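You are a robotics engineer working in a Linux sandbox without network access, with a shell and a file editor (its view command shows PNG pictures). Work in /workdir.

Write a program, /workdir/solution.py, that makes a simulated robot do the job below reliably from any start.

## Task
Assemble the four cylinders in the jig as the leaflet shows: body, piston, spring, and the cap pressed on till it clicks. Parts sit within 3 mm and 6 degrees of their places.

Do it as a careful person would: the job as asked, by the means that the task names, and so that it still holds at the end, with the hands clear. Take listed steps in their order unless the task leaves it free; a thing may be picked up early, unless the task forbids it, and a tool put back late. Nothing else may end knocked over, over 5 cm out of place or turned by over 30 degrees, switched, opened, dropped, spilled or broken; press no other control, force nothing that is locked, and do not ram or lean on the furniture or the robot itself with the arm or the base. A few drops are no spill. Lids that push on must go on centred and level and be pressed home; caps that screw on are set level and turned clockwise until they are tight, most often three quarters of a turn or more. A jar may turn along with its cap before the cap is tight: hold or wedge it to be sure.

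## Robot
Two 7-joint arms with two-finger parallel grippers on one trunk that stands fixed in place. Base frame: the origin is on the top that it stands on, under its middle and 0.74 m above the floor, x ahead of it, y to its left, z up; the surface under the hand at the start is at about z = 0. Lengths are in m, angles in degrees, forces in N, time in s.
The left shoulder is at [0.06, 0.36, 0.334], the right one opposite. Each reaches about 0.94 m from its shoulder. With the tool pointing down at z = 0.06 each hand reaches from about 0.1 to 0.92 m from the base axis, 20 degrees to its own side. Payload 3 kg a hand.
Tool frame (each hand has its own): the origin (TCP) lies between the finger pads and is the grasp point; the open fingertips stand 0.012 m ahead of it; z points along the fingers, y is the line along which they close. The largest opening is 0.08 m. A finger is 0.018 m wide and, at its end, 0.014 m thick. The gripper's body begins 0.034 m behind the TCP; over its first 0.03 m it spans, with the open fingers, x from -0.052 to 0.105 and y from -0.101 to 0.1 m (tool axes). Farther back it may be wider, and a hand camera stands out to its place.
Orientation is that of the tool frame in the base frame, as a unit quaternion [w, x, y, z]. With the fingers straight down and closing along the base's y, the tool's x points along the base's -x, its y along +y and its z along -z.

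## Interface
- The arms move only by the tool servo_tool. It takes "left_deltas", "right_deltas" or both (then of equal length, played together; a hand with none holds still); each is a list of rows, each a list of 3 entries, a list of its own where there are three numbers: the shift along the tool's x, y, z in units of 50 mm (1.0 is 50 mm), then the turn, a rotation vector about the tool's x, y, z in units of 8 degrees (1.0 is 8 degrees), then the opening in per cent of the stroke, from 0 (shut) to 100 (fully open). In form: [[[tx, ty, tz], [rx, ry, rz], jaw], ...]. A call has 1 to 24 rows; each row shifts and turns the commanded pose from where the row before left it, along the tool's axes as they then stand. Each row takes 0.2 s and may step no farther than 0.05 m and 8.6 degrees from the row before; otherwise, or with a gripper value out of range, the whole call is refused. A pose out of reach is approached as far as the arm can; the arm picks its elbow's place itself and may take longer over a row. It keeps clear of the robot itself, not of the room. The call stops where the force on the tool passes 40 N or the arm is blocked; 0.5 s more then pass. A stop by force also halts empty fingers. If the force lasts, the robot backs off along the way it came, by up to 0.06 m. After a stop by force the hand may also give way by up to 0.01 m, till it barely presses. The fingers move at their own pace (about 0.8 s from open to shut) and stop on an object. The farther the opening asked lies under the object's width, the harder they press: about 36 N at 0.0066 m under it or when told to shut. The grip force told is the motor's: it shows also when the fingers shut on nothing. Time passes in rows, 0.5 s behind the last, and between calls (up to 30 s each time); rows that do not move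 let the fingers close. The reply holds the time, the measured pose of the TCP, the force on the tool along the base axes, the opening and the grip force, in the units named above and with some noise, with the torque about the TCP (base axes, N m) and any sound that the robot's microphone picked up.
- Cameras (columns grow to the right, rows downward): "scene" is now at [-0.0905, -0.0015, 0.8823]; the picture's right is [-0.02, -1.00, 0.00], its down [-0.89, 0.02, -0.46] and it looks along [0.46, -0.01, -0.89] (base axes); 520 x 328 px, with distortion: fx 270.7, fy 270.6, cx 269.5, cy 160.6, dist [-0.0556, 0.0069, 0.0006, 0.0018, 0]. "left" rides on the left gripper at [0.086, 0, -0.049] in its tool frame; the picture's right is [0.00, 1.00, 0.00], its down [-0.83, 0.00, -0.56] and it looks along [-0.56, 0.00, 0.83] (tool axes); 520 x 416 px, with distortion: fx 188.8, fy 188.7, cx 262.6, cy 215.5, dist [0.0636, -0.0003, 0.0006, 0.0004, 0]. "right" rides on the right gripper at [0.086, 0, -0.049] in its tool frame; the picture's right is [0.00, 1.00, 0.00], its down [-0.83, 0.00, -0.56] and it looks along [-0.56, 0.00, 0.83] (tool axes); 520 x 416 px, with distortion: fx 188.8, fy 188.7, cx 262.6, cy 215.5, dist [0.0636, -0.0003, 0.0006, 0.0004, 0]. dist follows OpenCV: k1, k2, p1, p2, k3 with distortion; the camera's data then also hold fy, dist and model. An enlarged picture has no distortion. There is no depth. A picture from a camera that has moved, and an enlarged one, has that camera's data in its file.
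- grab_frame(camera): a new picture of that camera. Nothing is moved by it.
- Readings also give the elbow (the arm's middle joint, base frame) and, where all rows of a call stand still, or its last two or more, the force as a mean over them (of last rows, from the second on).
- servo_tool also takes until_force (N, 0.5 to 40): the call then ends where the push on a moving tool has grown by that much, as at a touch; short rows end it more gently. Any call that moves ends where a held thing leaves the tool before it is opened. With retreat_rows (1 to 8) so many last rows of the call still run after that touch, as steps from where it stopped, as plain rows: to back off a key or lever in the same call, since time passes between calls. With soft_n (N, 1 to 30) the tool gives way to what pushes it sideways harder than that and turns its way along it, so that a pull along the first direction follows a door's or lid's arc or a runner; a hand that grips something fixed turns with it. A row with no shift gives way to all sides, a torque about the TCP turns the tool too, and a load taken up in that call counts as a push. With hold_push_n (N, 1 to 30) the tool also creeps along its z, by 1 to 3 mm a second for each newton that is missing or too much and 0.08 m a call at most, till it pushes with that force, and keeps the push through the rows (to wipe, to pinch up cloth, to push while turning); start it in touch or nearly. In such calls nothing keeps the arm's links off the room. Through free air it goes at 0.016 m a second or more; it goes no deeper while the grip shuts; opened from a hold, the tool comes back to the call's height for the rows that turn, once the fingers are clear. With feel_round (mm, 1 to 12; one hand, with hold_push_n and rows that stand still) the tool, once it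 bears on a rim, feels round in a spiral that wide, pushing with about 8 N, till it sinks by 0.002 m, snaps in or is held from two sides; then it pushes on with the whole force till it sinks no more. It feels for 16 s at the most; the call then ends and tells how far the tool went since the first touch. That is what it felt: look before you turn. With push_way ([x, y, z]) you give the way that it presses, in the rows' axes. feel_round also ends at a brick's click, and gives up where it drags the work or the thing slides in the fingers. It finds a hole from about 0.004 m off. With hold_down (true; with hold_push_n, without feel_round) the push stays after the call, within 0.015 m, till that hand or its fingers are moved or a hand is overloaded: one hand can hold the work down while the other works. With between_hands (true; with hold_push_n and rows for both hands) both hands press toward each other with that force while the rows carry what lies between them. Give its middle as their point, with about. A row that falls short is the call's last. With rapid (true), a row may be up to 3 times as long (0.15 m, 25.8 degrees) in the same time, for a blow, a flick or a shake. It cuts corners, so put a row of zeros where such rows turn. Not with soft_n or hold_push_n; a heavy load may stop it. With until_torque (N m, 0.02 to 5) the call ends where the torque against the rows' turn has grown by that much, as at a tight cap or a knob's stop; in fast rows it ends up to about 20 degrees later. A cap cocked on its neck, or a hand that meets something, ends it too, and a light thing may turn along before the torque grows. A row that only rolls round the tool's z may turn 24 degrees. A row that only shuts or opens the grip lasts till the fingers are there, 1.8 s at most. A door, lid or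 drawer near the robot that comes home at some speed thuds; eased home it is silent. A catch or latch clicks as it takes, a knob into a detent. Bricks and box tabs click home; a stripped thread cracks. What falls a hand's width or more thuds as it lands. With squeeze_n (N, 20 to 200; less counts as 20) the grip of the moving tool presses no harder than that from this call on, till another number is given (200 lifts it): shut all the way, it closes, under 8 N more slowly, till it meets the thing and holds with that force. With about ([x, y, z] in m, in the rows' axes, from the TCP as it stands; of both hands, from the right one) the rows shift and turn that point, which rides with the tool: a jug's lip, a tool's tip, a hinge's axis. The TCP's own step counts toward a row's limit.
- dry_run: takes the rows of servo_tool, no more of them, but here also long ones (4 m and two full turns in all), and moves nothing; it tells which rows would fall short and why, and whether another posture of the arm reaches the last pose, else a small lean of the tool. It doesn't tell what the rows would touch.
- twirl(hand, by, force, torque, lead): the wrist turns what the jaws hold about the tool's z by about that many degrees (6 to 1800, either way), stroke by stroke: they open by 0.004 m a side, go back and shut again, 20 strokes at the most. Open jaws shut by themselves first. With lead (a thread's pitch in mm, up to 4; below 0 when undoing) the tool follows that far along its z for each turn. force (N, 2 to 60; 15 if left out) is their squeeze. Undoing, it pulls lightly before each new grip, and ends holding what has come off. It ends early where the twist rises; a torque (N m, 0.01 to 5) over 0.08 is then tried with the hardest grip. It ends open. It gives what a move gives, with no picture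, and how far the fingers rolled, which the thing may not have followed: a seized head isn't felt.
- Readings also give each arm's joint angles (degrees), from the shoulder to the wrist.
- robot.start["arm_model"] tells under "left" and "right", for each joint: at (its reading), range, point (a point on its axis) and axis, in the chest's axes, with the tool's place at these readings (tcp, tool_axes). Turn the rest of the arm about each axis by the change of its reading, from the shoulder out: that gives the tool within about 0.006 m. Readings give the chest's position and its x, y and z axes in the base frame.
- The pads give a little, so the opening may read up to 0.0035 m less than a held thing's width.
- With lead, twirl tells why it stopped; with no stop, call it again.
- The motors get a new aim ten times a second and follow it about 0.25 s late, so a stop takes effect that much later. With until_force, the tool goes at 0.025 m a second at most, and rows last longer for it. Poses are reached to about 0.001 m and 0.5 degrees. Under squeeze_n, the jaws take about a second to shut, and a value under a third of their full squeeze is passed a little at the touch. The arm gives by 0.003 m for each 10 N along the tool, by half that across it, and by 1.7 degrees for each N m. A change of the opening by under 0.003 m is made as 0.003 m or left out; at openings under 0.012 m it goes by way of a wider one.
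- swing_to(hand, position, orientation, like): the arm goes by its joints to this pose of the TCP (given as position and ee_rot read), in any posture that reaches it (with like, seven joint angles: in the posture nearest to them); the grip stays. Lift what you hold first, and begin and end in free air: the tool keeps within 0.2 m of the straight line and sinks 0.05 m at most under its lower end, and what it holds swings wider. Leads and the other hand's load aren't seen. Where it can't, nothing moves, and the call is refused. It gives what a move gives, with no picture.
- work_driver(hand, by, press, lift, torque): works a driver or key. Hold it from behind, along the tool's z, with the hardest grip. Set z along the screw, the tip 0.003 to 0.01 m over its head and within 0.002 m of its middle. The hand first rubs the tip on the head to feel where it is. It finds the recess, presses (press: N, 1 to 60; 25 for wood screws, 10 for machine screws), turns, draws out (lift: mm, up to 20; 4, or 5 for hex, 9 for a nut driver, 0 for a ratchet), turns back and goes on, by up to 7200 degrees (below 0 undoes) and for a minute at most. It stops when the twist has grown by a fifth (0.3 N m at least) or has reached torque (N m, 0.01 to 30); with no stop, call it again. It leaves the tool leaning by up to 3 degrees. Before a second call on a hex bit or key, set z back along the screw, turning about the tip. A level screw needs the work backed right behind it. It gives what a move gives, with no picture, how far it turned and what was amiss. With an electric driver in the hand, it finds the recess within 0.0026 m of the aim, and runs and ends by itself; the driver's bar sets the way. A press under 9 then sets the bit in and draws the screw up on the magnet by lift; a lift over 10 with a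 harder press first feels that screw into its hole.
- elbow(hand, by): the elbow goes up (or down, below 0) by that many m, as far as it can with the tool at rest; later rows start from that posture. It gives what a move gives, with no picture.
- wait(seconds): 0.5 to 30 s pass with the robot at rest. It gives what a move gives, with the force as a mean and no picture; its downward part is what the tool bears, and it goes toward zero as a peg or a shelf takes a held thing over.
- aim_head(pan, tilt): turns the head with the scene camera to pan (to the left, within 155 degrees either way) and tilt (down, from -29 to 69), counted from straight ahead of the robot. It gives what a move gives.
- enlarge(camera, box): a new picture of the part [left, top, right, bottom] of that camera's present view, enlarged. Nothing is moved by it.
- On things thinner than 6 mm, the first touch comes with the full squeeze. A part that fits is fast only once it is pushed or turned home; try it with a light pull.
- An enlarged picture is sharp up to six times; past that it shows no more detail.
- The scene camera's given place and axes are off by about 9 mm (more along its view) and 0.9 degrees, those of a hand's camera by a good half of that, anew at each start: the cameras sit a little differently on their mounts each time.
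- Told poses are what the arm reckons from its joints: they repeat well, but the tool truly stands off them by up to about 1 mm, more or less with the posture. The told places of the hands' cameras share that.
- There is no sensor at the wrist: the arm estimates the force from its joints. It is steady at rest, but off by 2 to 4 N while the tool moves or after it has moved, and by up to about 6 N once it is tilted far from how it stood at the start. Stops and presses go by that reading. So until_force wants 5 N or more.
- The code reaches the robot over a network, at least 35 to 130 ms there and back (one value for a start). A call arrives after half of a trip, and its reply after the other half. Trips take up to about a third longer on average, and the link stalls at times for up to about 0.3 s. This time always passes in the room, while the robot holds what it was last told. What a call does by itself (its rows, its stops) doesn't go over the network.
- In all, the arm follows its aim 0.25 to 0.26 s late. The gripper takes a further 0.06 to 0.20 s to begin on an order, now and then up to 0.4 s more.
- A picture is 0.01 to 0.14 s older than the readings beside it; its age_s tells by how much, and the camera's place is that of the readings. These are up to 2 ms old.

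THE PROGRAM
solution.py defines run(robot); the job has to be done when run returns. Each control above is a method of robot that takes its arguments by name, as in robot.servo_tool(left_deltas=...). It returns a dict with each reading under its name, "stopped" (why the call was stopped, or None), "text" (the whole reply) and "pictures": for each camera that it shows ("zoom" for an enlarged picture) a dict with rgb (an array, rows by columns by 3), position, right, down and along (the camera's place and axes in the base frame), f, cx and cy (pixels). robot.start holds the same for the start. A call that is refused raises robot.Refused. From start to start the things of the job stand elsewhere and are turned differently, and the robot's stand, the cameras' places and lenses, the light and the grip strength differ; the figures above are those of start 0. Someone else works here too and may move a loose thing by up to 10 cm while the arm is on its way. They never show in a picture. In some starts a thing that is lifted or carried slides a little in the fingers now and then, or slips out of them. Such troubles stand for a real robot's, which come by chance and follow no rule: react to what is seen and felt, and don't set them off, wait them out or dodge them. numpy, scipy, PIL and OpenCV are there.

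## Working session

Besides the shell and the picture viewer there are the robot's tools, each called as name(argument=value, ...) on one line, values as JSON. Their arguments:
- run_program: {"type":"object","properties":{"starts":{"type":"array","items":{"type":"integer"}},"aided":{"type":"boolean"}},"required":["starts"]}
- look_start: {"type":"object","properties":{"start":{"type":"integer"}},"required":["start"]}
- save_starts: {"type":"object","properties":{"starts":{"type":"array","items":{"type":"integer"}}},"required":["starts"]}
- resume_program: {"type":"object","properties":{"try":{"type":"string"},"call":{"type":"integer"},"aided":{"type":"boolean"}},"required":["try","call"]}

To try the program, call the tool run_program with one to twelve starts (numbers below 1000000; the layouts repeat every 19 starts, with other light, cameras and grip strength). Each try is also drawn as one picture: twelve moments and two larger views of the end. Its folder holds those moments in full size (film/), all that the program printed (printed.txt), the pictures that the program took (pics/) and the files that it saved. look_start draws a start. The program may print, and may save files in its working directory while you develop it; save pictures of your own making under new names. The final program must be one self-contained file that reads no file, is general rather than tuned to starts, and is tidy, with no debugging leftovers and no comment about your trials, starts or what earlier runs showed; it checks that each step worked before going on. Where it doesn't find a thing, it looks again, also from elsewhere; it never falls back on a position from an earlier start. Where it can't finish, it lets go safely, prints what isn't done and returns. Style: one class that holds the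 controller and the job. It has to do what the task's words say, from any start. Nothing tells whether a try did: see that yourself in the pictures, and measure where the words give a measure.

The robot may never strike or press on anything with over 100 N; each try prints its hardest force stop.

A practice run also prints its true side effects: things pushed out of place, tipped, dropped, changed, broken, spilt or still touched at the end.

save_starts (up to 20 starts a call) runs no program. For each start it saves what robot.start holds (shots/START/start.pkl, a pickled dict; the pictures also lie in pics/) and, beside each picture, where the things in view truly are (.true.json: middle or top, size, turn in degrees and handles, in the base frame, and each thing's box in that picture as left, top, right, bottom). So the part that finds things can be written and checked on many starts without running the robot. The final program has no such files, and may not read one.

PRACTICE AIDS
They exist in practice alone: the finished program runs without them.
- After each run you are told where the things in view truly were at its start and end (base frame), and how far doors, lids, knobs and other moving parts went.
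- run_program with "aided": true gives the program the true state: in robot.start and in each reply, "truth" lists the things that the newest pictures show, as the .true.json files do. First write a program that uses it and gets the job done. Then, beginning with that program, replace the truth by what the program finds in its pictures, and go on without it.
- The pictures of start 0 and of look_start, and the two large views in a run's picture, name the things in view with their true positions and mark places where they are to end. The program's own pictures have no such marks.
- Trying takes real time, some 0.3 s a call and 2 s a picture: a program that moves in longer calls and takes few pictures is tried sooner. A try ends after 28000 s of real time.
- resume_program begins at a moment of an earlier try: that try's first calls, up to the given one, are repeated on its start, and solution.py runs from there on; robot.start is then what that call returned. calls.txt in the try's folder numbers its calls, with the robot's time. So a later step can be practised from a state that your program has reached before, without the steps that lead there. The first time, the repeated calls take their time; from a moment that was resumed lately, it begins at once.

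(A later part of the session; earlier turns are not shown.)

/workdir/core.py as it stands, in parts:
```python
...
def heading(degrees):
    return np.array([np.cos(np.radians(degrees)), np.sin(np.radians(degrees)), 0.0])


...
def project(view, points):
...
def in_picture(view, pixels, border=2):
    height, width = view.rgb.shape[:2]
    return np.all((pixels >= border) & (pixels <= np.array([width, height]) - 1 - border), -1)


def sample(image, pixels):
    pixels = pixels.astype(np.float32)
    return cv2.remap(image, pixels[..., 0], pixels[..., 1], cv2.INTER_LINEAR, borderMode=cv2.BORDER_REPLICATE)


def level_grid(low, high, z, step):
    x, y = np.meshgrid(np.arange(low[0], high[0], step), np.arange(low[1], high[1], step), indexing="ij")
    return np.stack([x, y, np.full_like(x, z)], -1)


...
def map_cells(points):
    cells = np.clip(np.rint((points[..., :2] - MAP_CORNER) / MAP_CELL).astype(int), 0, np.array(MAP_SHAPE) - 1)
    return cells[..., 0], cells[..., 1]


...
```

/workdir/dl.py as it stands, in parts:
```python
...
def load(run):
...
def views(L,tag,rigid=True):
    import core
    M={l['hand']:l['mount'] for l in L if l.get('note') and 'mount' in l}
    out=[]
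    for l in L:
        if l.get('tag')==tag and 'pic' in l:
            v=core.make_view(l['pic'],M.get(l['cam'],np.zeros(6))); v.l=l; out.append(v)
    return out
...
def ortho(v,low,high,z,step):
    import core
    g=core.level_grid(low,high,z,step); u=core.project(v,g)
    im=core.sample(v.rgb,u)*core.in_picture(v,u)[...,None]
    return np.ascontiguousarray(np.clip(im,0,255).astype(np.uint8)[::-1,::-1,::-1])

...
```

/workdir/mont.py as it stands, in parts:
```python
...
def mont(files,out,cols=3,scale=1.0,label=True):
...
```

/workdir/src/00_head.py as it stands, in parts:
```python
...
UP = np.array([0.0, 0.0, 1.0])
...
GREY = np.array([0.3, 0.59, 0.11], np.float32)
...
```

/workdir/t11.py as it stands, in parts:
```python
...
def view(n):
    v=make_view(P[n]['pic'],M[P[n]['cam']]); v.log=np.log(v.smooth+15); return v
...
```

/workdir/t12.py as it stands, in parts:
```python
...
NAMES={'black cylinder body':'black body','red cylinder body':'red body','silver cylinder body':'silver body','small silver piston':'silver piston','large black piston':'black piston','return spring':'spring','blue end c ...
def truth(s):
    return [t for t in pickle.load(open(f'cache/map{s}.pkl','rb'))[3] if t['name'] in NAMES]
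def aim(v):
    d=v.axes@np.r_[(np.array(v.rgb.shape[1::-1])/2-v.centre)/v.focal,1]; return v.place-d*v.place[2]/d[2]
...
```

```bash
cd /workdir; cat src/30_travel.py src/40_calib.py
```

```text
    # ---------------------------------------------------------------- travel

    def tool_room(self, place, axes, skin):
        """How far points of the tool stay over the things on the bench and off the arms' feet."""
        points = place + skin @ axes.T
        room = np.min(points[:, 2] - self.heights[map_cells(points)])
        low = points[points[:, 2] < 0.45, :2]
        for hand in HANDS:
            room = min(room, 2 * (np.linalg.norm(low - self.shoulder(hand)[:2], axis=1).min(initial=1) - FOOT_RADIUS))
        return room

    def arm_room(self, hand, joints):
        """How far the elbow, forearm and wrist stay off the bench, the walls and the other arm's foot."""
        points, spins = self.chain(hand, joints)[2:]
        elbow, wrist = points[3], points[4]
        middles = np.array([elbow - 0.04 * spins[3], elbow + 0.04 * spins[3], (elbow + wrist) / 2,
                            wrist - 0.04 * spins[5], wrist + 0.04 * spins[5], points[6]])
        skin = (middles[:, None] + 0.07 * unit(box_skin(-np.ones(3), np.ones(3), 1.0))).reshape(-1, 3)
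        foot = self.shoulder(HANDS[1 - HANDS.index(hand)])[:2]
        return min(np.min(skin[:, 2] - self.heights[map_cells(skin)]),
                   np.linalg.norm(skin[:, :2] - foot, axis=1).min() - FOOT_RADIUS)

    def is_clear(self, hand, path, margin):
        skin = np.vstack([self.hand_skin, finger_skin(self.state[f"{hand}_opening"]), self.load[hand]])
        return all(self.tool_room(*self.chain(hand, joints)[:2], skin) > margin and self.arm_room(hand, joints) > 0
                   for joints in path)

    def lane(self, hand, joints, height):
        """Poses from a posture up to a height, outward too near the arm's foot, and the posture at their end."""
        place, axes = self.chain(hand, joints)[:2]
        outward = self.outward(hand, place)
        rise = max(height - place[2], 0)
        for radius, knee in itertools.product((0, 0.28, 0.32, 0.37, 0.42), (0.045, 0.02, 0.0)):
            gate = place + UP * rise + unit(outward) * max(0, radius - np.linalg.norm(outward))
            poses = [(place + UP * min(knee, rise), axes), (gate, axes)]
            path = self.follow(hand, joints, poses)
            if path and self.is_clear(hand, path[1:], 0.0) and self.strain(hand, path[-1]) < 4:
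                return poses, path[-1]
        return None

    def route(self, hand, place, axes, joints):
        """A clear way to a pose and posture: poses to leave by, the posture to swing to (or None), poses to end by."""
        now, goal = self.joints(hand), (place, axes)

        def suits(poses):
            path = self.follow(hand, now, poses)
            fits = path and self.strain(hand, path[-1]) < self.strain(hand, joints) + 0.5
            return path if fits and abs(path[-1] - joints).max() < 0.8 else None

        path = suits([goal])
        if path and abs(now - joints).max() < 1.0 and self.is_clear(hand, path[1:], 0.008):
            return [goal], None, []
        for height in (0.11, 0.15, 0.22, 0.3):
            out, back = self.lane(hand, now, height), self.lane(hand, joints, height)
            if out is None or back is None:
                continue
            sweep = np.linspace(out[1], back[1], 2 + int(abs(back[1] - out[1]).max() / 0.12))
            if not self.is_clear(hand, sweep[1:-1], 0.015):
                continue
            across, ending = [self.chain(hand, step)[:2] for step in sweep[1:-1]], back[0][::-1] + [goal]
            path = suits(out[0] + across + ending)
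            if path and self.is_clear(hand, path[1:-1], 0.0):
                return out[0] + across + ending, None, []
            if height > 0.12:
                return out[0], back[1], ending
        return None

    def travel(self, hand, place, axes, joints):
        """Takes the tool to a pose in that posture, over whatever stands between."""
        route = self.route(hand, place, axes, joints)
        if route is None:
            return False
        leaving, posture, ending = route
        if not self.run_through(hand, leaving):
            return False
        if posture is not None and not (self.swing(hand, *ending[0], posture) and self.run_through(hand, ending)):
            return False
        return np.linalg.norm(self.pose(hand)[0] - place) < 0.004

    def run_through(self, hand, poses):
        rows = self.rows(hand, poses, 0.04)
        return not rows or self.servo(hand, rows)

    def go_to_best(self, hand, options, margin=0.01):
        """Goes to the easiest of some poses, given as (cost, place, axes)."""
        choices = []
        for cost, place, axes in options:
            for strain, joints in self.postures(hand, place, axes):
                change = abs(joints - self.joints(hand))
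                choices.append((cost + strain + 0.1 * change.max() + 0.3 * change[4], place, axes, joints))
        choices.sort(key=lambda choice: choice[0])
        clear = (choice for choice in choices if self.is_clear(hand, [choice[3]], margin))
        return any(self.travel(hand, *choice[1:]) for choice in itertools.islice(clear, 4))

    def park(self, hand):
        """Raises an arm over its own foot, out of the other's way and the head camera's."""
        joints = np.radians([0, -22, 0, 108, 0, 94, 0])
        if abs(self.joints(hand) - joints).max() > 0.3:
            self.travel(hand, *self.chain(hand, joints)[:2], joints)

    def take_turn(self, hand):
        self.park(HANDS[1 - HANDS.index(hand)])

    # ---------------------------------------------------------------- cameras

    def frame(self, camera):
        self.lens[camera] = make_view(self.robot.grab_frame(camera=camera)["pictures"][camera], self.mount[camera])
        return self.lens[camera]

    def lens_at(self, hand, place, axes):
        """The model of a hand's camera with the tool at this pose."""
        lens = SimpleNamespace(**vars(self.lens[hand]))
        lens.told_place, lens.told_axes = place + axes @ CAMERA_ON_TOOL, axes @ CAMERA_AXES
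        return remount(lens, self.mount[hand])

    def enlarge(self, hand, points):
        """An enlarged picture of these points from where the hand is."""
        box = box_around(self.lens_at(hand, *self.pose(hand)), points)
        reply = self.robot.enlarge(camera=hand, box=[int(round(v)) for v in box])
        return make_view(reply["pictures"]["zoom"], self.mount[hand])

    def look_down(self, hand, point, height, yaws=None):
        """Brings a hand's camera over a point, or as nearly so as the arm allows."""
        outward = self.outward(hand, point)
        yaws = azimuth(outward) + np.array([0, -45, 45]) if yaws is None else yaws
        options = []
        for yaw, tilt, slant in itertools.product(yaws, (10, 22, 36), (0, -0.2, 0.2, 0.45, 0.8)):
            axes = tool_axes(yaw, tilt)
            place = point + (UP + slant * unit(outward)) * height - axes @ CAMERA_ON_TOOL
            column, row = project(self.lens_at(hand, place, axes), point) / self.lens[hand].rgb.shape[1::-1]
            if 0.15 < row < 0.6:
                options.append((3 * abs(slant) + 2 * abs(row - 0.4) + abs(column - 0.5), place, axes))
        return self.go_to_best(hand, options, 0.02)

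    def find_jig(self):
        """The jig's rough pose by the head camera; the head turns if the jig isn't in view."""
        for pan in (None, 0, -25, 25):
            if pan is not None:
                self.state = self.robot.aim_head(pan=pan, tilt=60)
            score, jig = match_strip(self.frame("scene"), (0.1, -0.5), (0.6, 0.5), np.radians(np.arange(-30, 31, 3)), 0.003)
            if score > 0.12:
                return jig
        raise Trouble("the jig was not found")

    def calibrate(self, hand, rough):
        """Finds a hand camera's true mount, and the jig as that arm reckons, from views of the label strip."""
        side = 1 if hand == "right" else -1
        views = []
        for roll, tilt, distance, shift in CALIBRATION_STANDS:
            aim = on_jig(rough, [shift[0], side * shift[1], 0])
            outward = self.outward(hand, aim)
            lean = turned(np.cross(UP, unit(outward)) * np.clip((0.36 - np.linalg.norm(outward)) * 4, 0, 0.6))
            axes = lean @ tool_axes(azimuth(outward) + side * roll, tilt)
            if self.go_to_best(hand, [(more * 20, aim - (distance + more) * axes[:, 2], axes) for more in (0, 0.03)]):
                views.append(self.frame(hand))
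        self.mount[hand], self.jig[hand] = fit_mount(views, rough)
        return views
```

```bash
cd /workdir; cat dev/log.py dev/survey2.py dev/manip1.py dl.py mont.py t12.py t13.py
```

```text
import pickle, time, traceback
np.set_printoptions(precision=4, suppress=True, linewidth=200)


class Logged:
    def __init__(self, robot):
        self._r = robot; self.start = robot.start; self.Refused = robot.Refused
        self.tag = ''; self.last = robot.start; self.n = 0; self.truth = []; self.out = open('log.pkl', 'wb'); self.verbose = False
        self.t0 = time.time(); self.pics = 0

    def note(self, **kw):
        pickle.dump(dict(note=True, n=self.n, **kw), self.out); self.out.flush()

    def __getattr__(self, name):
        def call(**kw):
            self.n += 1
            try:
                r = getattr(self._r, name)(**kw)
            except self.Refused as e:
                print(f'  #{self.n} {name} REFUSED {e}'); raise
            if name == 'dry_run':
                return r
            if r.get('truth') is not None and r.get('pictures'):
                self.truth = r['truth']
            if 'left_position' in r:
                self.last = r
                extra = [l for l in r['text'].split('\n') if not l.startswith(('left', 'right', 'chest', 'head', 'time', 'truth', 'stops so far'))]
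                h = kw.get('hand') or ('left' if 'left_deltas' in kw else 'right')
                if r['stopped'] or extra or self.verbose:
                    print(f'  #{self.n} {name} t={r["time"]} {h} p={r[h+"_position"]} F={r[h+"_ft_force"]} op={r[h+"_opening"]}/{r[h+"_grip_force"]} q={np.round(r[h+"_joint angles"])} stop={r["stopped"]} {extra}')
            for k, p in (r.get('pictures') or {}).items():
                self.pics += 1
                p = dict(p); p['rgb'] = cv2.imencode('.png', np.asarray(p['rgb']))[1]
                pickle.dump(dict(n=self.n, tag=self.tag, cam=kw.get('camera'), box=kw.get('box'), pic=p, truth=r.get('truth'),
                                 state={a: b for a, b in self.last.items() if a not in ('pictures', 'text', 'arm_model', 'truth')}), self.out)
                self.out.flush()
            return r
        return call


def run(robot):
    R = Logged(robot); a = Assembler(R)
    a.heights[:] = 0.18
    for h in HANDS:
        a.park(h)
    R.tag = 'scene'
    rough = a.find_jig()
    xy = map_places() - rough[:2]
    a.heights[:] = np.where(xy[..., 0] > 0.14, np.clip(0.065 + (xy[..., 0] - 0.14) * 0.55, 0, 0.26), 0.065)
    a.heights[(xy[..., 1] < -0.6) & (map_places()[..., 1] < -0.525)] = 2
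    a.heights[np.linalg.norm(map_places() - [-0.04, 0], axis=-1) < 0.07] = 2
    springs = {}
    for h, s in (('left', 1), ('right', -1)):
        a.take_turn(h)
        R.tag = 'cal'
        a.calibrate(h, rough)
        print(h, 'mount', a.mount[h][:3] * 1e3, np.degrees(a.mount[h][3:]), 'jig', a.jig[h] * 1e3)
        R.note(hand=h, mount=a.mount[h], jig=a.jig[h])
        for k, dy in enumerate((0.06, 0.19, 0.32, 0.44)):
            for dx in (-0.06, 0.07, 0.2)[::1 if k % 2 == 0 else -1]:
                P = np.array([rough[0] + dx, rough[1] + s * dy, 0])
                ok = a.look_down(h, P, 0.35, [0, 20 * s])
                if not ok: print('tile', P, ok); continue
                R.tag = 'survey'; a.frame(h)
                for t in R.truth:
                    if 'return spring' in t['name']: springs[tuple(t['centre'])] = t
                R.tag = 'tile'; a.enlarge(h, P + box_skin(np.array([-0.12, -0.12, 0]), np.array([0.12, 0.12, 0.01]), 1))
    a.park('right')
    print([(c, t['tilt'], t['yaw']) for c, t in springs.items()])


def run(robot):
    R = Logged(robot); a = Assembler(R)
    T = {}
    def truth():
        return [t for t in R.truth]
    a.heights[:] = 0.18
    for h in HANDS:
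        a.park(h)
    R.tag = 'scene'
    rough = a.find_jig()
    things = list(R.truth)
    xy = map_places() - rough[:2]
    a.heights[:] = np.where(xy[..., 0] > 0.3, np.clip(0.065 + (xy[..., 0] - 0.3) * 2, 0, 0.26), 0.06)
    ch = (abs(xy[..., 1] - 0.2) < 0.04) & (xy[..., 0] > 0.14)
    a.heights[ch] = np.maximum(a.heights[ch], 0.05 + (xy[..., 0][ch] - 0.14) * 0.45)
    a.heights[(xy[..., 1] < -0.6) & (map_places()[..., 1] < -0.525)] = 2
    a.heights[np.linalg.norm(map_places() - [-0.04, 0], axis=-1) < 0.07] = 2
    for h in HANDS:
        a.take_turn(h)
        R.tag = 'cal'
        a.calibrate(h, rough)
        print(h, 'mount', a.mount[h][:3] * 1e3, np.degrees(a.mount[h][3:]), 'jig', a.jig[h] * 1e3)
        R.note(hand=h, mount=a.mount[h], jig=a.jig[h])
    def near(name, p):
        c = [t for t in R.truth if name in t['name']]
        c.sort(key=lambda t: np.linalg.norm(np.array(t['centre'][:2]) - p[:2]))
        return c[0] if c else None
    def shot(h, tag, p, r=0.03, z0=0, z1=0.04):
        R.tag = tag; a.frame(h); tr = R.truth
        R.tag = tag + 'z'; a.enlarge(h, p + box_skin(np.array([-r, -r, z0]), np.array([r, r, z1]), 1)); R.truth = tr
    def stand(h, p, tilt=0):
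        az = azimuth(a.outward(h, p))
        return a.go_to_best(h, [(0, p, tool_axes(az + d, tilt)) for d in (0, -30, 30)], 0.002)
    def lower(h, p, fast_to, force=6):
        axes = a.pose(h)[1]
        a.glide(h, p + UP * fast_to, axes, step=0.006)
        ok = a.glide(h, p, axes, step=0.001, until_force=force)
        print('   lower', ok, a.pose(h)[0], a.state[h + '_ft_force'])
        return ok
    def pick(h, name, p, grip, opening):
        a.take_turn(h); a.set_jaw(h, opening)
        print('stand', stand(h, np.array([p[0], p[1], p[2] + 0.085])))
        shot(h, 'hover', p)
        t = near(name, p); p = np.array(t['centre'][:2] + [t['foot_top_z'][0]]); print(t)
        R.note(step='pick', name=name, p=p)
        axes = a.pose(h)[1]
        a.glide(h, p + UP * 0.085, axes)
        lower(h, p + UP * grip, 0.008)
        shot(h, 'open', p)
        print('   grip', a.set_jaw(h, 0, squeeze_n=30), a.state[h + '_grip_force'], a.state[h + '_ft_force'])
        shot(h, 'shut', p)
        a.glide(h, p + UP * max(0.1, grip + 0.06), axes, step=0.015)
    def place(h, name, seat, z, grip, opening):
        p = on_jig(a.jig[h], [SEAT_BEHIND_STRIP, (1.5 - seat) * SEAT_PITCH, 0]); p[2] = z
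        print('stand', stand(h, p + UP * (grip + 0.055)))
        axes = a.pose(h)[1]
        shot(h, 'carry', a.pose(h)[0] - UP * grip); print(near(name, p))
        shot(h, 'target', p * [1, 1, 0] + UP * 0.014)
        R.note(step='place', name=name, p=p, seat=seat)
        a.glide(h, p + UP * (grip + 0.045), axes)
        if name == 'return spring':
            lower(h, p + UP * grip, 0.018)
        else:
            lower(h, p + UP * (grip - 0.004), 0.028 if 'body' not in name else 0.016)
        shot(h, 'down', p); print(near(name, p))
        a.set_jaw(h, opening)
        a.glide(h, p * [1, 1, 0] + UP * 0.1, axes, step=0.015)
        shot(h, 'after', p * [1, 1, 0] + UP * 0.014); print(near(name, p))
        return p
    def foot(t): return np.array(t['centre'][:2] + [t['foot_top_z'][0]])
    def of(name): return sorted([foot(t) for t in things if name in t['name'] and not t['tilt']], key=lambda p: -p[0])
    print([(t['name'], t['centre']) for t in things])
    blacks = of('black cylinder')
    for seat, name, p in [(0, 'black cylinder body', blacks[0]), (1, 'red cylinder body', of('red cyl')[0]), (2, 'silver cylinder body', of('silver cyl')[0]), (3, 'black cylinder body', blacks[1])]:
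        pick('left', name, p, 0.028, 0.056); place('left', name, seat, 0.014, 0.028, 0.052)
    small, large = of('small silver'), of('large black')
    for seat, name, p in [(0, 'small silver piston', small[0]), (1, 'large black piston', large[0]), (2, 'large black piston', large[1]), (3, 'small silver piston', small[1])]:
        pick('right', name, p, 0.039, 0.03); place('right', name, seat, 0.017, 0.039, 0.02)
    for seat, p in enumerate(of('return spring')):
        h = 'left' if p[1] > 0 else 'right'
        pick(h, 'return spring', p, 0.015, 0.03); place(h, 'return spring', seat, 0.040, 0.015, 0.024)
    for seat, p in enumerate(of('blue end')[:2]):
        h = 'right'
        pick(h, 'blue end cap', p, 0.0175, 0.056); q = place(h, 'blue end cap', seat, 0.038, 0.0175, 0.052)
        a.set_jaw(h, 0.014)
        axes = a.pose(h)[1]
        a.glide(h, q * [1, 1, 0] + UP * 0.072, axes, step=0.006)
        R.verbose = True
        for k in range(9):
            a.servo(h, [[[0, 0, 0.02], [0, 0, 0], a.jaw[h]]] * 2)
            if a.state[h + '_ft_force'][2] > 30: break
        R.verbose = False
        a.glide(h, q * [1, 1, 0] + UP * 0.1, axes, step=0.015)
        shot(h, 'pressed', q * [1, 1, 0] + UP * 0.014); print(near('blue', q))
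    a.park('right'); a.park('left')
import pickle,cv2,numpy as np,glob
np.set_printoptions(precision=4,suppress=True,linewidth=200)
def load(run):
    if isinstance(run,int): run=glob.glob(f'/workdir/runs/{run:03d}_*')[0]
    L=[]
    with open(run+'/log.pkl','rb') as f:
        while True:
            try: l=pickle.load(f)
            except Exception: break
            if 'pic' in l: l['pic']['rgb']=cv2.imdecode(l['pic']['rgb'],1)
            L.append(l)
    return L
def bgr(v,s=1):
    a=v.rgb if hasattr(v,'rgb') else v['pic']['rgb']
    im=np.ascontiguousarray(np.clip(a,0,255).astype(np.uint8)[...,::-1])
    return im if s==1 else cv2.resize(im,None,fx=s,fy=s,interpolation=cv2.INTER_CUBIC)
def views(L,tag,rigid=True):
    import core
    M={l['hand']:l['mount'] for l in L if l.get('note') and 'mount' in l}
    out=[]
    for l in L:
        if l.get('tag')==tag and 'pic' in l:
            v=core.make_view(l['pic'],M.get(l['cam'],np.zeros(6))); v.l=l; out.append(v)
    return out
def jigs(L): return {l['hand']:l['jig'] for l in L if l.get('note') and 'jig' in l}
def ortho(v,low,high,z,step):
    import core
    g=core.level_grid(low,high,z,step); u=core.project(v,g)
    im=core.sample(v.rgb,u)*core.in_picture(v,u)[...,None]
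    return np.ascontiguousarray(np.clip(im,0,255).astype(np.uint8)[::-1,::-1,::-1])

def recal(L):
    import core
    for l in L:
        if l.get('note') and 'mount' in l:
            l['mount'],l['jig']=core.fit_mount([v for v in views(L,'cal') if v.l['cam']==l['hand']],l['jig'])
    return L
import sys,cv2,numpy as np
def mont(files,out,cols=3,scale=1.0,label=True):
    ims=[cv2.imread(f) if isinstance(f,str) else f for f in files]
    h=max(i.shape[0] for i in ims); w=max(i.shape[1] for i in ims)
    T=[]
    for f,i in zip(files,ims):
        t=np.zeros((h,w,3),np.uint8); t[:i.shape[0],:i.shape[1]]=i
        if scale!=1: t=cv2.resize(t,None,fx=scale,fy=scale,interpolation=cv2.INTER_CUBIC if scale>1 else cv2.INTER_AREA)
        if label and isinstance(f,str): cv2.putText(t,f.split('/')[-1][:-4],(3,12),0,0.4,(0,255,255),1)
        T.append(t)
    while len(T)%cols: T.append(T[0]*0)
    cv2.imwrite(out,np.vstack([np.hstack(T[j:j+cols]) for j in range(0,len(T),cols)]))
if __name__=='__main__':
    mont(sys.argv[4:],sys.argv[1],int(sys.argv[2]),float(sys.argv[3]))
from dl import *
from core import *
import sys,time,pickle
NAMES={'black cylinder body':'black body','red cylinder body':'red body','silver cylinder body':'silver body','small silver piston':'silver piston','large black piston':'black piston','return spring':'spring','blue end cap':'cap'}
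def truth(s):
    return [t for t in pickle.load(open(f'cache/map{s}.pkl','rb'))[3] if t['name'] in NAMES]
def aim(v):
    d=v.axes@np.r_[(np.array(v.rgb.shape[1::-1])/2-v.centre)/v.focal,1]; return v.place-d*v.place[2]/d[2]
if __name__=='__main__':
  for s in sys.argv[1:]:
    L=load('cache/s'+s); V=views(L,'tile'); T=truth(s); t0=time.time()
    out={}
    for name,z,tilt in [('black body',.003,0),('black body',.028,0),('red body',.003,0),('silver piston',.003,0),('black piston',.003,0),('cap',.003,0),('spring',.003,0),('spring',.002,90)]:
        pk=[]
        for v in V:
            c=aim(v)+UP*z
            things=[resting(name,c,tilt,y) for y in (range(0,180,15) if tilt else [0])]
            sh,m=match_map(v,things,0.13,0.001); m=m.max(0)
            for i in np.argwhere((m==ndimage.maximum_filter(m,15))&(m>0.15)): pk.append((m[tuple(i)],c+sh[tuple(i)]))
        pk.sort(key=lambda p:-p[0]); keep=[]
        for p in pk:
            if all(np.linalg.norm(p[1]-q[1])>0.012 for q in keep): keep.append(p)
        o=[]
        for sc,p in keep[:9]:
            t=min(T,key=lambda t:np.linalg.norm(np.array(t['centre'][:2])-p[:2])); d=np.linalg.norm(np.array(t['centre'][:2])-p[:2])
            o.append(f"{sc:.2f}"+(''.join(w[0] for w in NAMES[t['name']].split()).upper()+('L' if t['tilt'] else '') if d<0.008 else '-'))
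        print(s,name,z,tilt,len(keep),' '.join(o))
    print(time.time()-t0)
from t12 import *
from multiprocessing import Pool
cv2.setNumThreads(1)
def one(s):
    L=load(f'cache/s{s}'); V=views(L,'tile'); T=truth(s); H,_,J,_=pickle.load(open(f'cache/map{s}.pkl','rb')); t0=time.time()
    low=ndimage.minimum_filter(H,9)<0.05; res=[]
    for name,z,tilt in [('black body',.003,0),('black body',.028,0),('silver piston',.003,0),('black piston',.003,0),('cap',.003,0),('spring',.003,0),('spring',.002,90)]:
        pk=[]
        for v in V:
            c=aim(v)+UP*z
            things=[resting(name,c,tilt,y) for y in (range(0,180,15) if tilt else [0])]
            sh,m=match_map(v,things,0.13,0.001); k=m.argmax(0); m=m.max(0)*low[map_cells(c+sh)]
            for i in np.argwhere((m==ndimage.maximum_filter(m,15))&(m>0.08)): pk.append((m[tuple(i)],c+sh[tuple(i)],15*k[tuple(i)]))
        pk.sort(key=lambda p:-p[0]); keep=[]
        for p in pk:
            if all(np.linalg.norm(p[1]-q[1])>0.012 for q in keep): keep.append(p)
        for sc,p,y in keep[:10]:
            t=min(T,key=lambda t:np.linalg.norm(np.array(t['centre'][:2])-p[:2])); d=np.linalg.norm(np.array(t['centre'][:2])-p[:2])
            res.append((s,name,z,tilt,sc,p,y,(''.join(w[0] for w in NAMES[t['name']].split()).upper()+('L' if t['tilt'] else '') if d<0.008 else '-')))
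    return res
if __name__=='__main__':
    R=sum(Pool(2).map(one,range(19)),[]); pickle.dump(R,open('cache/cands.pkl','wb'))
    for key in sorted({r[1:4] for r in R}):
        print(key)
        for s in range(0,19,1 if key[0]=='spring' else 4): print('  ',s,' '.join(f'{r[4]*100:.0f}{r[7]}' for r in R if r[0]==s and r[1:4]==key))
```

```bash
cd /workdir; ls runs | tail -40; ls start0/pics; ls runs/015_start0 | head; ls v | wc -l; python3 - <<'E'
from t12 import *
for s in (0,1,5,8):
    for t in pickle.load(open(f'cache/map{s}.pkl','rb'))[3]:
        if s==0 or t['name'] in NAMES and t.get('tilt'): print(s,{k:v for k,v in t.items() if k not in('box',)})
E
```

```text
002_start1
003_start0
004_start0
005_start0
006_start0
007_start0
008_start0
009_start0
010_start0
010_start2
011_start0
011_start1
011_start2
011_start3
012_start1
012_start9
013_start0
013_start1
013_start2
013_start3
013_start4
013_start5
013_start6
013_start7
013_start8
013_start9
014_start10
014_start11
014_start12
014_start13
014_start14
014_start15
014_start16
014_start17
014_start18
015_start0
000_left.json
000_left.png
000_right.json
000_right.png
000_scene.json
000_scene.png
calls.txt
film
film.png
log.pkl
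pics
printed.txt
solution.py
8
0 {'name': 'black cylinder body', 'centre': [0.368, 0.18, 0.041], 'size': [0.04, 0.04, 0.025], 'yaw': -90.0, 'tilt': 0, 'foot_top_z': [0.028, 0.053]}
0 {'name': 'small silver piston', 'centre': [0.397, -0.223, 0.024], 'size': [0.023, 0.023, 0.039], 'yaw': -91.0, 'tilt': 0, 'foot_top_z': [0.004, 0.043]}
0 {'name': 'return spring', 'centre': [0.39, 0.07, 0.007], 'size': [0.014, 0.014, 0.014], 'yaw': 67.0, 'tilt': 90, 'foot_top_z': [-0.003, 0.016]}
0 {'name': 'red cylinder body', 'centre': [0.431, 0.343, 0.017], 'size': [0.04, 0.04, 0.025], 'yaw': -89.0, 'tilt': 0, 'foot_top_z': [0.004, 0.029]}
0 {'name': 'large black piston', 'centre': [0.277, -0.22, 0.024], 'size': [0.029, 0.029, 0.039], 'yaw': -91.0, 'tilt': 0, 'foot_top_z': [0.004, 0.043]}
0 {'name': 'return spring', 'centre': [0.521, -0.101, 0.007], 'size': [0.014, 0.014, 0.014], 'yaw': -16.0, 'tilt': 0, 'foot_top_z': [0.0, 0.014]}
0 {'name': 'silver cylinder body', 'centre': [0.287, 0.341, 0.017], 'size': [0.04, 0.04, 0.025], 'yaw': -89.0, 'tilt': 0, 'foot_top_z': [0.004, 0.029]}
0 {'name': 'large black piston', 'centre': [0.457, -0.225, 0.024], 'size': [0.029, 0.029, 0.039], 'yaw': -91.0, 'tilt': 0, 'foot_top_z': [0.004, 0.043]}
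0 {'name': 'return spring', 'centre': [0.389, 0.241, 0.007], 'size': [0.014, 0.014, 0.014], 'yaw': -171.0, 'tilt': 0, 'foot_top_z': [0.0, 0.014]}
0 {'name': 'black cylinder body', 'centre': [0.359, 0.342, 0.017], 'size': [0.04, 0.04, 0.025], 'yaw': -89.0, 'tilt': 0, 'foot_top_z': [0.004, 0.029]}
0 {'name': 'small silver piston', 'centre': [0.337, -0.222, 0.024], 'size': [0.023, 0.023, 0.039], 'yaw': -91.0, 'tilt': 0, 'foot_top_z': [0.004, 0.043]}
0 {'name': 'return spring', 'centre': [0.512, 0.03, 0.007], 'size': [0.014, 0.014, 0.014], 'yaw': 144.0, 'tilt': 0, 'foot_top_z': [0.0, 0.014]}
0 {'name': 'blue end cap', 'centre': [0.219, -0.415, 0.01], 'size': [0.04, 0.04, 0.012], 'yaw': -87.0, 'tilt': 0, 'foot_top_z': [0.004, 0.016]}
0 {'name': 'blue end cap', 'centre': [0.287, -0.412, 0.01], 'size': [0.04, 0.04, 0.012], 'yaw': -87.0, 'tilt': 0, 'foot_top_z': [0.004, 0.016]}
0 {'name': 'blue end cap', 'centre': [0.355, -0.408, 0.01], 'size': [0.04, 0.04, 0.012], 'yaw': -87.0, 'tilt': 0, 'foot_top_z': [0.004, 0.016]}
0 {'name': 'blue end cap', 'centre': [0.423, -0.405, 0.01], 'size': [0.04, 0.04, 0.012], 'yaw': -87.0, 'tilt': 0, 'foot_top_z': [0.004, 0.016]}
0 {'name': 'long green tray', 'centre': [0.367, -0.222, 0.005], 'size': [0.09, 0.26, 0.01], 'yaw': -91.0, 'tilt': 0, 'foot_top_z': [0.0, 0.01]}
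0 {'name': 'spring holder', 'centre': [0.42, 0.031, 0.009], 'size': [0.21, 0.048, 0.018], 'yaw': -101.0, 'tilt': 0, 'foot_top_z': [0.0, 0.018]}
1 {'name': 'return spring', 'centre': [0.136, -0.221, 0.007], 'size': [0.014, 0.014, 0.014], 'yaw': -151.0, 'tilt': 90, 'foot_top_z': [-0.003, 0.016]}
1 {'name': 'return spring', 'centre': [0.395, -0.343, 0.007], 'size': [0.014, 0.014, 0.014], 'yaw': 170.0, 'tilt': 90, 'foot_top_z': [-0.003, 0.016]}
5 {'name': 'black cylinder body', 'centre': [0.388, 0.181, 0.043], 'size': [0.04, 0.04, 0.025], 'yaw': 93.0, 'tilt': 7, 'foot_top_z': [0.028, 0.058]}
5 {'name': 'return spring', 'centre': [0.575, -0.365, 0.007], 'size': [0.014, 0.014, 0.014], 'yaw': 88.0, 'tilt': 90, 'foot_top_z': [-0.003, 0.016]}
5 {'name': 'return spring', 'centre': [0.374, -0.316, 0.007], 'size': [0.014, 0.014, 0.014], 'yaw': -6.0, 'tilt': 90, 'foot_top_z': [-0.003, 0.016]}
8 {'name': 'return spring', 'centre': [0.37, -0.061, 0.007], 'size': [0.014, 0.014, 0.014], 'yaw': -100.0, 'tilt': 90, 'foot_top_z': [-0.003, 0.016]}
```

View /workdir/start0/pics/000_scene.png

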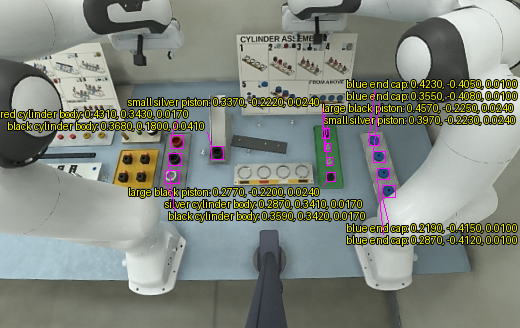

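```bash
cd /workdir; cat t14.py; cat > t16.py <<'E'
from t12 import *
from mont import mont
ims=[]
for s in range(19):
    T=[t for t in truth(s) if t['name']=='return spring' and t['tilt']]
    if not T: continue
    L=load(f'cache/s{s}'); V=views(L,'tile')
    for t in T:
        c=np.array(t['centre'])
        vs=[v for v in V if in_picture(v,project(v,c),25)]
        vs.sort(key=lambda v:np.linalg.norm(v.place-c))
        for v in (vs+vs+vs)[:3]:
            im=ortho(v,c[:2]-0.03,c[:2]+0.03,0.007,0.0003)[:200,:200].copy()
            cv2.putText(im,f'{s} n{len(vs)}',(3,12),0,0.4,(0,255,255),1); ims.append(im)
mont(ims,'v/a.png',6,1)
E
python3 t16.py
```

```text
from t12 import *
from mont import mont
R=pickle.load(open('cache/cands.pkl','rb')); ims=[]
for s in (0,13):
    V=views(load(f'cache/s{s}'),'tile')
    for key in [('black body',.003,0),('silver piston',.003,0),('black piston',.003,0),('spring',.003,0),('spring',.002,90)]:
        for r in [r for r in R if r[0]==s and r[1:4]==key]:
            c=r[5]+UP*0.008
            v=min(V,key=lambda v:np.linalg.norm(aim(v)[:2]-c[:2]))
            im=ortho(v,c[:2]-0.03,c[:2]+0.03,c[2],0.0005)[:120,:120].copy(); cv2.putText(im,f"{r[4]:.2f}{r[7]}",(2,12),0,0.42,(0,255,255),1); ims.append(im)
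mont(ims,'v/a.png',12,1.0)
```

View /workdir/v/a.png

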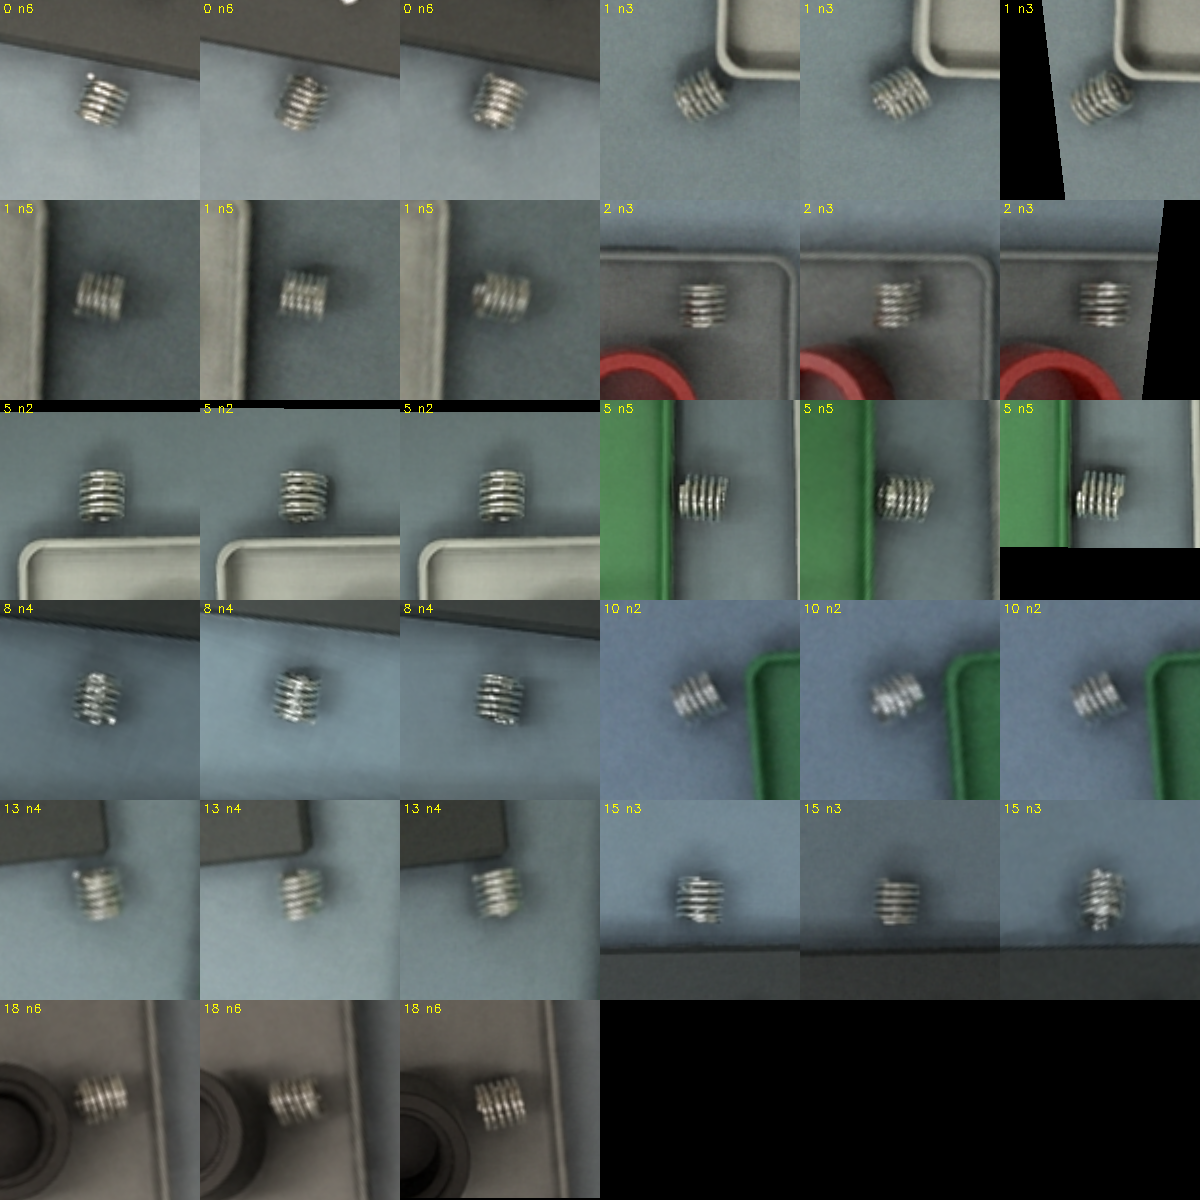

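```bash
cd /workdir; cat > t17.py <<'E'
from t12 import *
from multiprocessing import Pool
cv2.setNumThreads(1)
def stripe_map(view, middle, reach):
    step=0.0005
    grid = level_grid(middle - reach, middle + reach, middle[2], step)
    pixels = project(view, grid)
    grey = np.log(sample(view.rgb, pixels) @ GREY + 15)
    grey -= cv2.GaussianBlur(grey, (0, 0), 4)
    blur = lambda image: cv2.GaussianBlur(np.float32(image), (0, 0), 6)
    power = []
    for yaw in range(0, 180, 15):
        phase = np.float32(grid @ heading(yaw) * 2 * np.pi / 0.0026)
        power.append(blur(grey * np.cos(phase)) ** 2 + blur(grey * np.sin(phase)) ** 2)
    return grid, 2 * np.array(power) / (blur(grey ** 2) + 0.002) * in_picture(view, pixels, 8)
def one(s):
    L=load(f'cache/s{s}'); V=views(L,'tile'); T=truth(s); H,_,J,_=pickle.load(open(f'cache/map{s}.pkl','rb')); t0=time.time()
    low=ndimage.minimum_filter(H,9)<0.05; res=[]; pk=[]
    for v in V:
        c=aim(v)+UP*0.011
        g,m=stripe_map(v,c,0.13); k=m.argmax(0); m=m.max(0)*low[map_cells(g)]
        for i in np.argwhere((m==ndimage.maximum_filter(m,25))&(m>0.03)): pk.append((m[tuple(i)],g[tuple(i)],15*k[tuple(i)]))
    pk.sort(key=lambda p:-p[0]); keep=[]
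    for p in pk:
        if all(np.linalg.norm(p[1]-q[1])>0.012 for q in keep): keep.append(p)
    for sc,p,y in keep[:14]:
        t=min(T,key=lambda t:np.linalg.norm(np.array(t['centre'][:2])-p[:2])); d=np.linalg.norm(np.array(t['centre'][:2])-p[:2])
        res.append((s,sc,p,y,(''.join(w[0] for w in NAMES[t['name']].split()).upper()+('L' if t['tilt'] else '') if d<0.012 else '-')))
    return res
if __name__=='__main__':
    t0=time.time()
    R=sum(Pool(2).map(one,range(19)),[]); pickle.dump(R,open('cache/stripes.pkl','wb'))
    for s in range(0,19): print('  ',s,sum(t['name']=='return spring' and t['tilt']>0 for t in truth(s)),' '.join(f'{r[1]*100:.0f}{r[4]}' for r in R if r[0]==s))
    print(time.time()-t0)
E
python3 t17.py
```

```text
   0 1 34SL 33- 32- 32- 30- 29- 28- 27- 26- 25- 25- 25- 24- 23-
   1 2 38- 38- 37- 34- 32- 31- 29SL 28- 26- 26SL 26- 26- 25- 25-
   2 1 34SL 30- 22BB 19BB 19- 19- 19- 19- 18- 18- 18- 17- 17- 17-
   3 0 25BB 25- 24- 23BB 22- 20- 20- 20BB 20- 20- 19BB 19- 19- 19-
   4 0 32- 29BB 26- 24- 22BB 21- 20- 20- 20- 20- 20- 19- 18- 18BB
   5 2 42- 40SL 36- 34- 33SP 31- 30SL 28- 25- 25BB 25- 25- 24- 24-
   6 0 42- 38- 36- 35- 31- 28- 27- 25- 25- 24- 24- 23- 23- 23-
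   7 0 28- 27- 27BB 25- 25- 25BB 24- 24- 24- 24- 23- 23- 23BB 23-
   8 1 34SL 33- 26- 25- 25- 25- 25- 24BB 24- 24- 23- 22- 22- 21-
   9 0 33- 32- 31- 31- 30- 28- 27- 27- 25- 25- 24- 24- 24- 24-
   10 1 35- 35- 29- 29- 29- 29- 28- 28- 27BB 26- 26- 26- 26BB 25BB
   11 0 42- 40- 37- 36- 35- 34- 31- 28- 28- 28- 27- 27- 27- 25-
   12 0 40- 39- 32- 29- 29- 28- 28- 28- 28- 27- 27- 27- 26- 25-
   13 1 29SL 26- 25- 25- 23- 22BB 21- 20- 19- 18- 17- 17BB 16- 16-
   14 0 38- 37- 36- 34- 31- 29- 27- 26- 24BB 23- 23- 22- 22- 22-
   15 1 50SL 26- 25- 23BB 23- 23- 22- 21- 21BB 21- 20- 20BB 19- 19-
   16 0 37- 35- 32- 29- 27- 26- 25- 24- 24- 24BB 24- 23- 23BB 23-
   17 0 43- 43- 39- 38- 35- 31- 31BB 30- 29- 29- 29- 29- 29- 29-
   18 1 34SL 25SP 25BB 23BB 21- 21- 19- 18- 18- 17- 16- 16- 16- 16-
26.343679666519165
```

```bash
cd /workdir; cat > t17.py <<'E'
from t12 import *
from multiprocessing import Pool
cv2.setNumThreads(1)
def stripe_map(view, middle, reach):
    step=0.0005
    grid = level_grid(middle - reach, middle + reach, middle[2], step)
    pixels = project(view, grid)
    grey = np.log(sample(view.rgb, pixels) @ GREY + 15)
    grey -= cv2.GaussianBlur(grey, (0, 0), 2.5)
    blur = lambda image: cv2.GaussianBlur(np.float32(image), (0, 0), 3)
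    maps = []
    around = level_grid((-0.016,-0.016),(0.0161,0.0161),0,step)
    for yaw in range(0, 180, 15):
        phase = np.float32(grid @ heading(yaw) * 2 * np.pi / 0.0026)
        amp = np.hypot(blur(grey * np.cos(phase)), blur(grey * np.sin(phase)))
        amp = np.float32(amp / (amp + 0.02))
        along, across = abs(around @ heading(yaw)), abs(around @ heading(yaw + 90))
        inner = np.uint8((along < 0.0045) & (across < 0.003))
        outer = np.float32((along < 0.005) & (across > 0.011)&(across<0.015))
        maps.append(cv2.erode(amp, inner[20:-20,20:-20]) - cv2.filter2D(amp, -1, outer / outer.sum()))
    return grid, np.array(maps) * in_picture(view, pixels, 20)
def one(s):
    L=load(f'cache/s{s}'); V=views(L,'tile'); T=truth(s); H,_,J,_=pickle.load(open(f'cache/map{s}.pkl','rb')); t0=time.time()
    low=ndimage.minimum_filter(H,9)<0.05; res=[]; pk=[]
    for v in V:
        c=aim(v)+UP*0.011
        g,m=stripe_map(v,c,0.13); k=m.argmax(0); m=m.max(0)*low[map_cells(g)]
        for i in np.argwhere((m==ndimage.maximum_filter(m,25))&(m>0.03)): pk.append((m[tuple(i)],g[tuple(i)],15*k[tuple(i)]))
    pk.sort(key=lambda p:-p[0]); keep=[]
    for p in pk:
        if all(np.linalg.norm(p[1]-q[1])>0.012 for q in keep): keep.append(p)
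    for sc,p,y in keep[:14]:
        t=min(T,key=lambda t:np.linalg.norm(np.array(t['centre'][:2])-p[:2])); d=np.linalg.norm(np.array(t['centre'][:2])-p[:2])
        res.append((s,sc,p,y,(''.join(w[0] for w in NAMES[t['name']].split()).upper()+('L' if t['tilt'] else '') if d<0.012 else '-')))
    return res
if __name__=='__main__':
    t0=time.time()
    R=sum(Pool(2).map(one,range(19)),[]); pickle.dump(R,open('cache/stripes.pkl','wb'))
    for s in range(0,19): print('  ',s,sum(t['name']=='return spring' and t['tilt']>0 for t in truth(s)),' '.join(f'{r[1]*100:.0f}{r[4]}' for r in R if r[0]==s))
    print(time.time()-t0)
E
python3 t17.py
```

```text
   0 1 72SL 47- 47- 43- 42- 42BB 41- 41BB 40- 39- 39- 38- 37- 35-
   1 2 68SL 59- 58SL 57- 51- 49- 46BB 41- 40BB 40- 37- 37- 36S 36-
   2 1 63SL 45- 41- 38- 38- 37- 37BB 36SB 35S 34- 33- 33- 33- 32-
   3 0 49- 44- 44- 42- 41- 41- 40- 39- 38BB 38- 37- 37- 37BB 36-
   4 0 44- 42- 38- 38- 37BB 37- 35- 35- 35- 35- 34- 34- 33- 33BB
   5 2 79SL 75SL 55- 51- 48- 47- 47- 45- 45- 44- 43- 43BBL 43- 43-
   6 0 48- 45S 43- 39- 39- 38- 38- 37BB 36S 36- 36- 36- 36- 35-
   7 0 48- 48- 47- 46- 46- 45BB 44- 44- 42- 42- 42- 42BB 41- 40-
   8 1 70SL 48- 47- 45- 44- 42- 41- 40- 40C 40- 38BB 38- 37- 37-
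   9 0 51- 48BB 46- 43- 42- 42- 41- 39- 37- 36S 36- 36- 35- 35BB
   10 1 51- 51SL 50- 48- 47- 44- 44- 43- 43BB 42- 42S 42- 42- 41-
   11 0 50- 49- 46BB 44- 39- 37BB 37S 36S 36- 36BB 35- 35- 35C 35BB
   12 0 54- 48S 47S 46- 44BB 44BB 43- 42- 42BB 41- 39- 39- 37- 37-
   13 1 63SL 41- 40- 38- 37S 35- 35- 35SP 34- 34- 33- 33- 33- 32-
   14 0 60- 57- 49- 46- 45- 43S 41- 40- 40- 38- 37- 36- 36- 36-
   15 1 72SL 49- 47- 47- 46S 43- 43- 42BB 42BB 42S 40- 40- 39- 39-
   16 0 57- 55S 55- 46- 46- 46- 45- 44- 44- 43- 41- 41- 41- 41-
   17 0 57S 54- 50- 46- 46BB 45- 44- 42- 42- 42- 41- 41- 40- 40-
   18 1 71SL 44- 39- 39- 39- 36BB 35BB 35- 34- 34- 33- 33- 33- 33-
52.876102924346924
```

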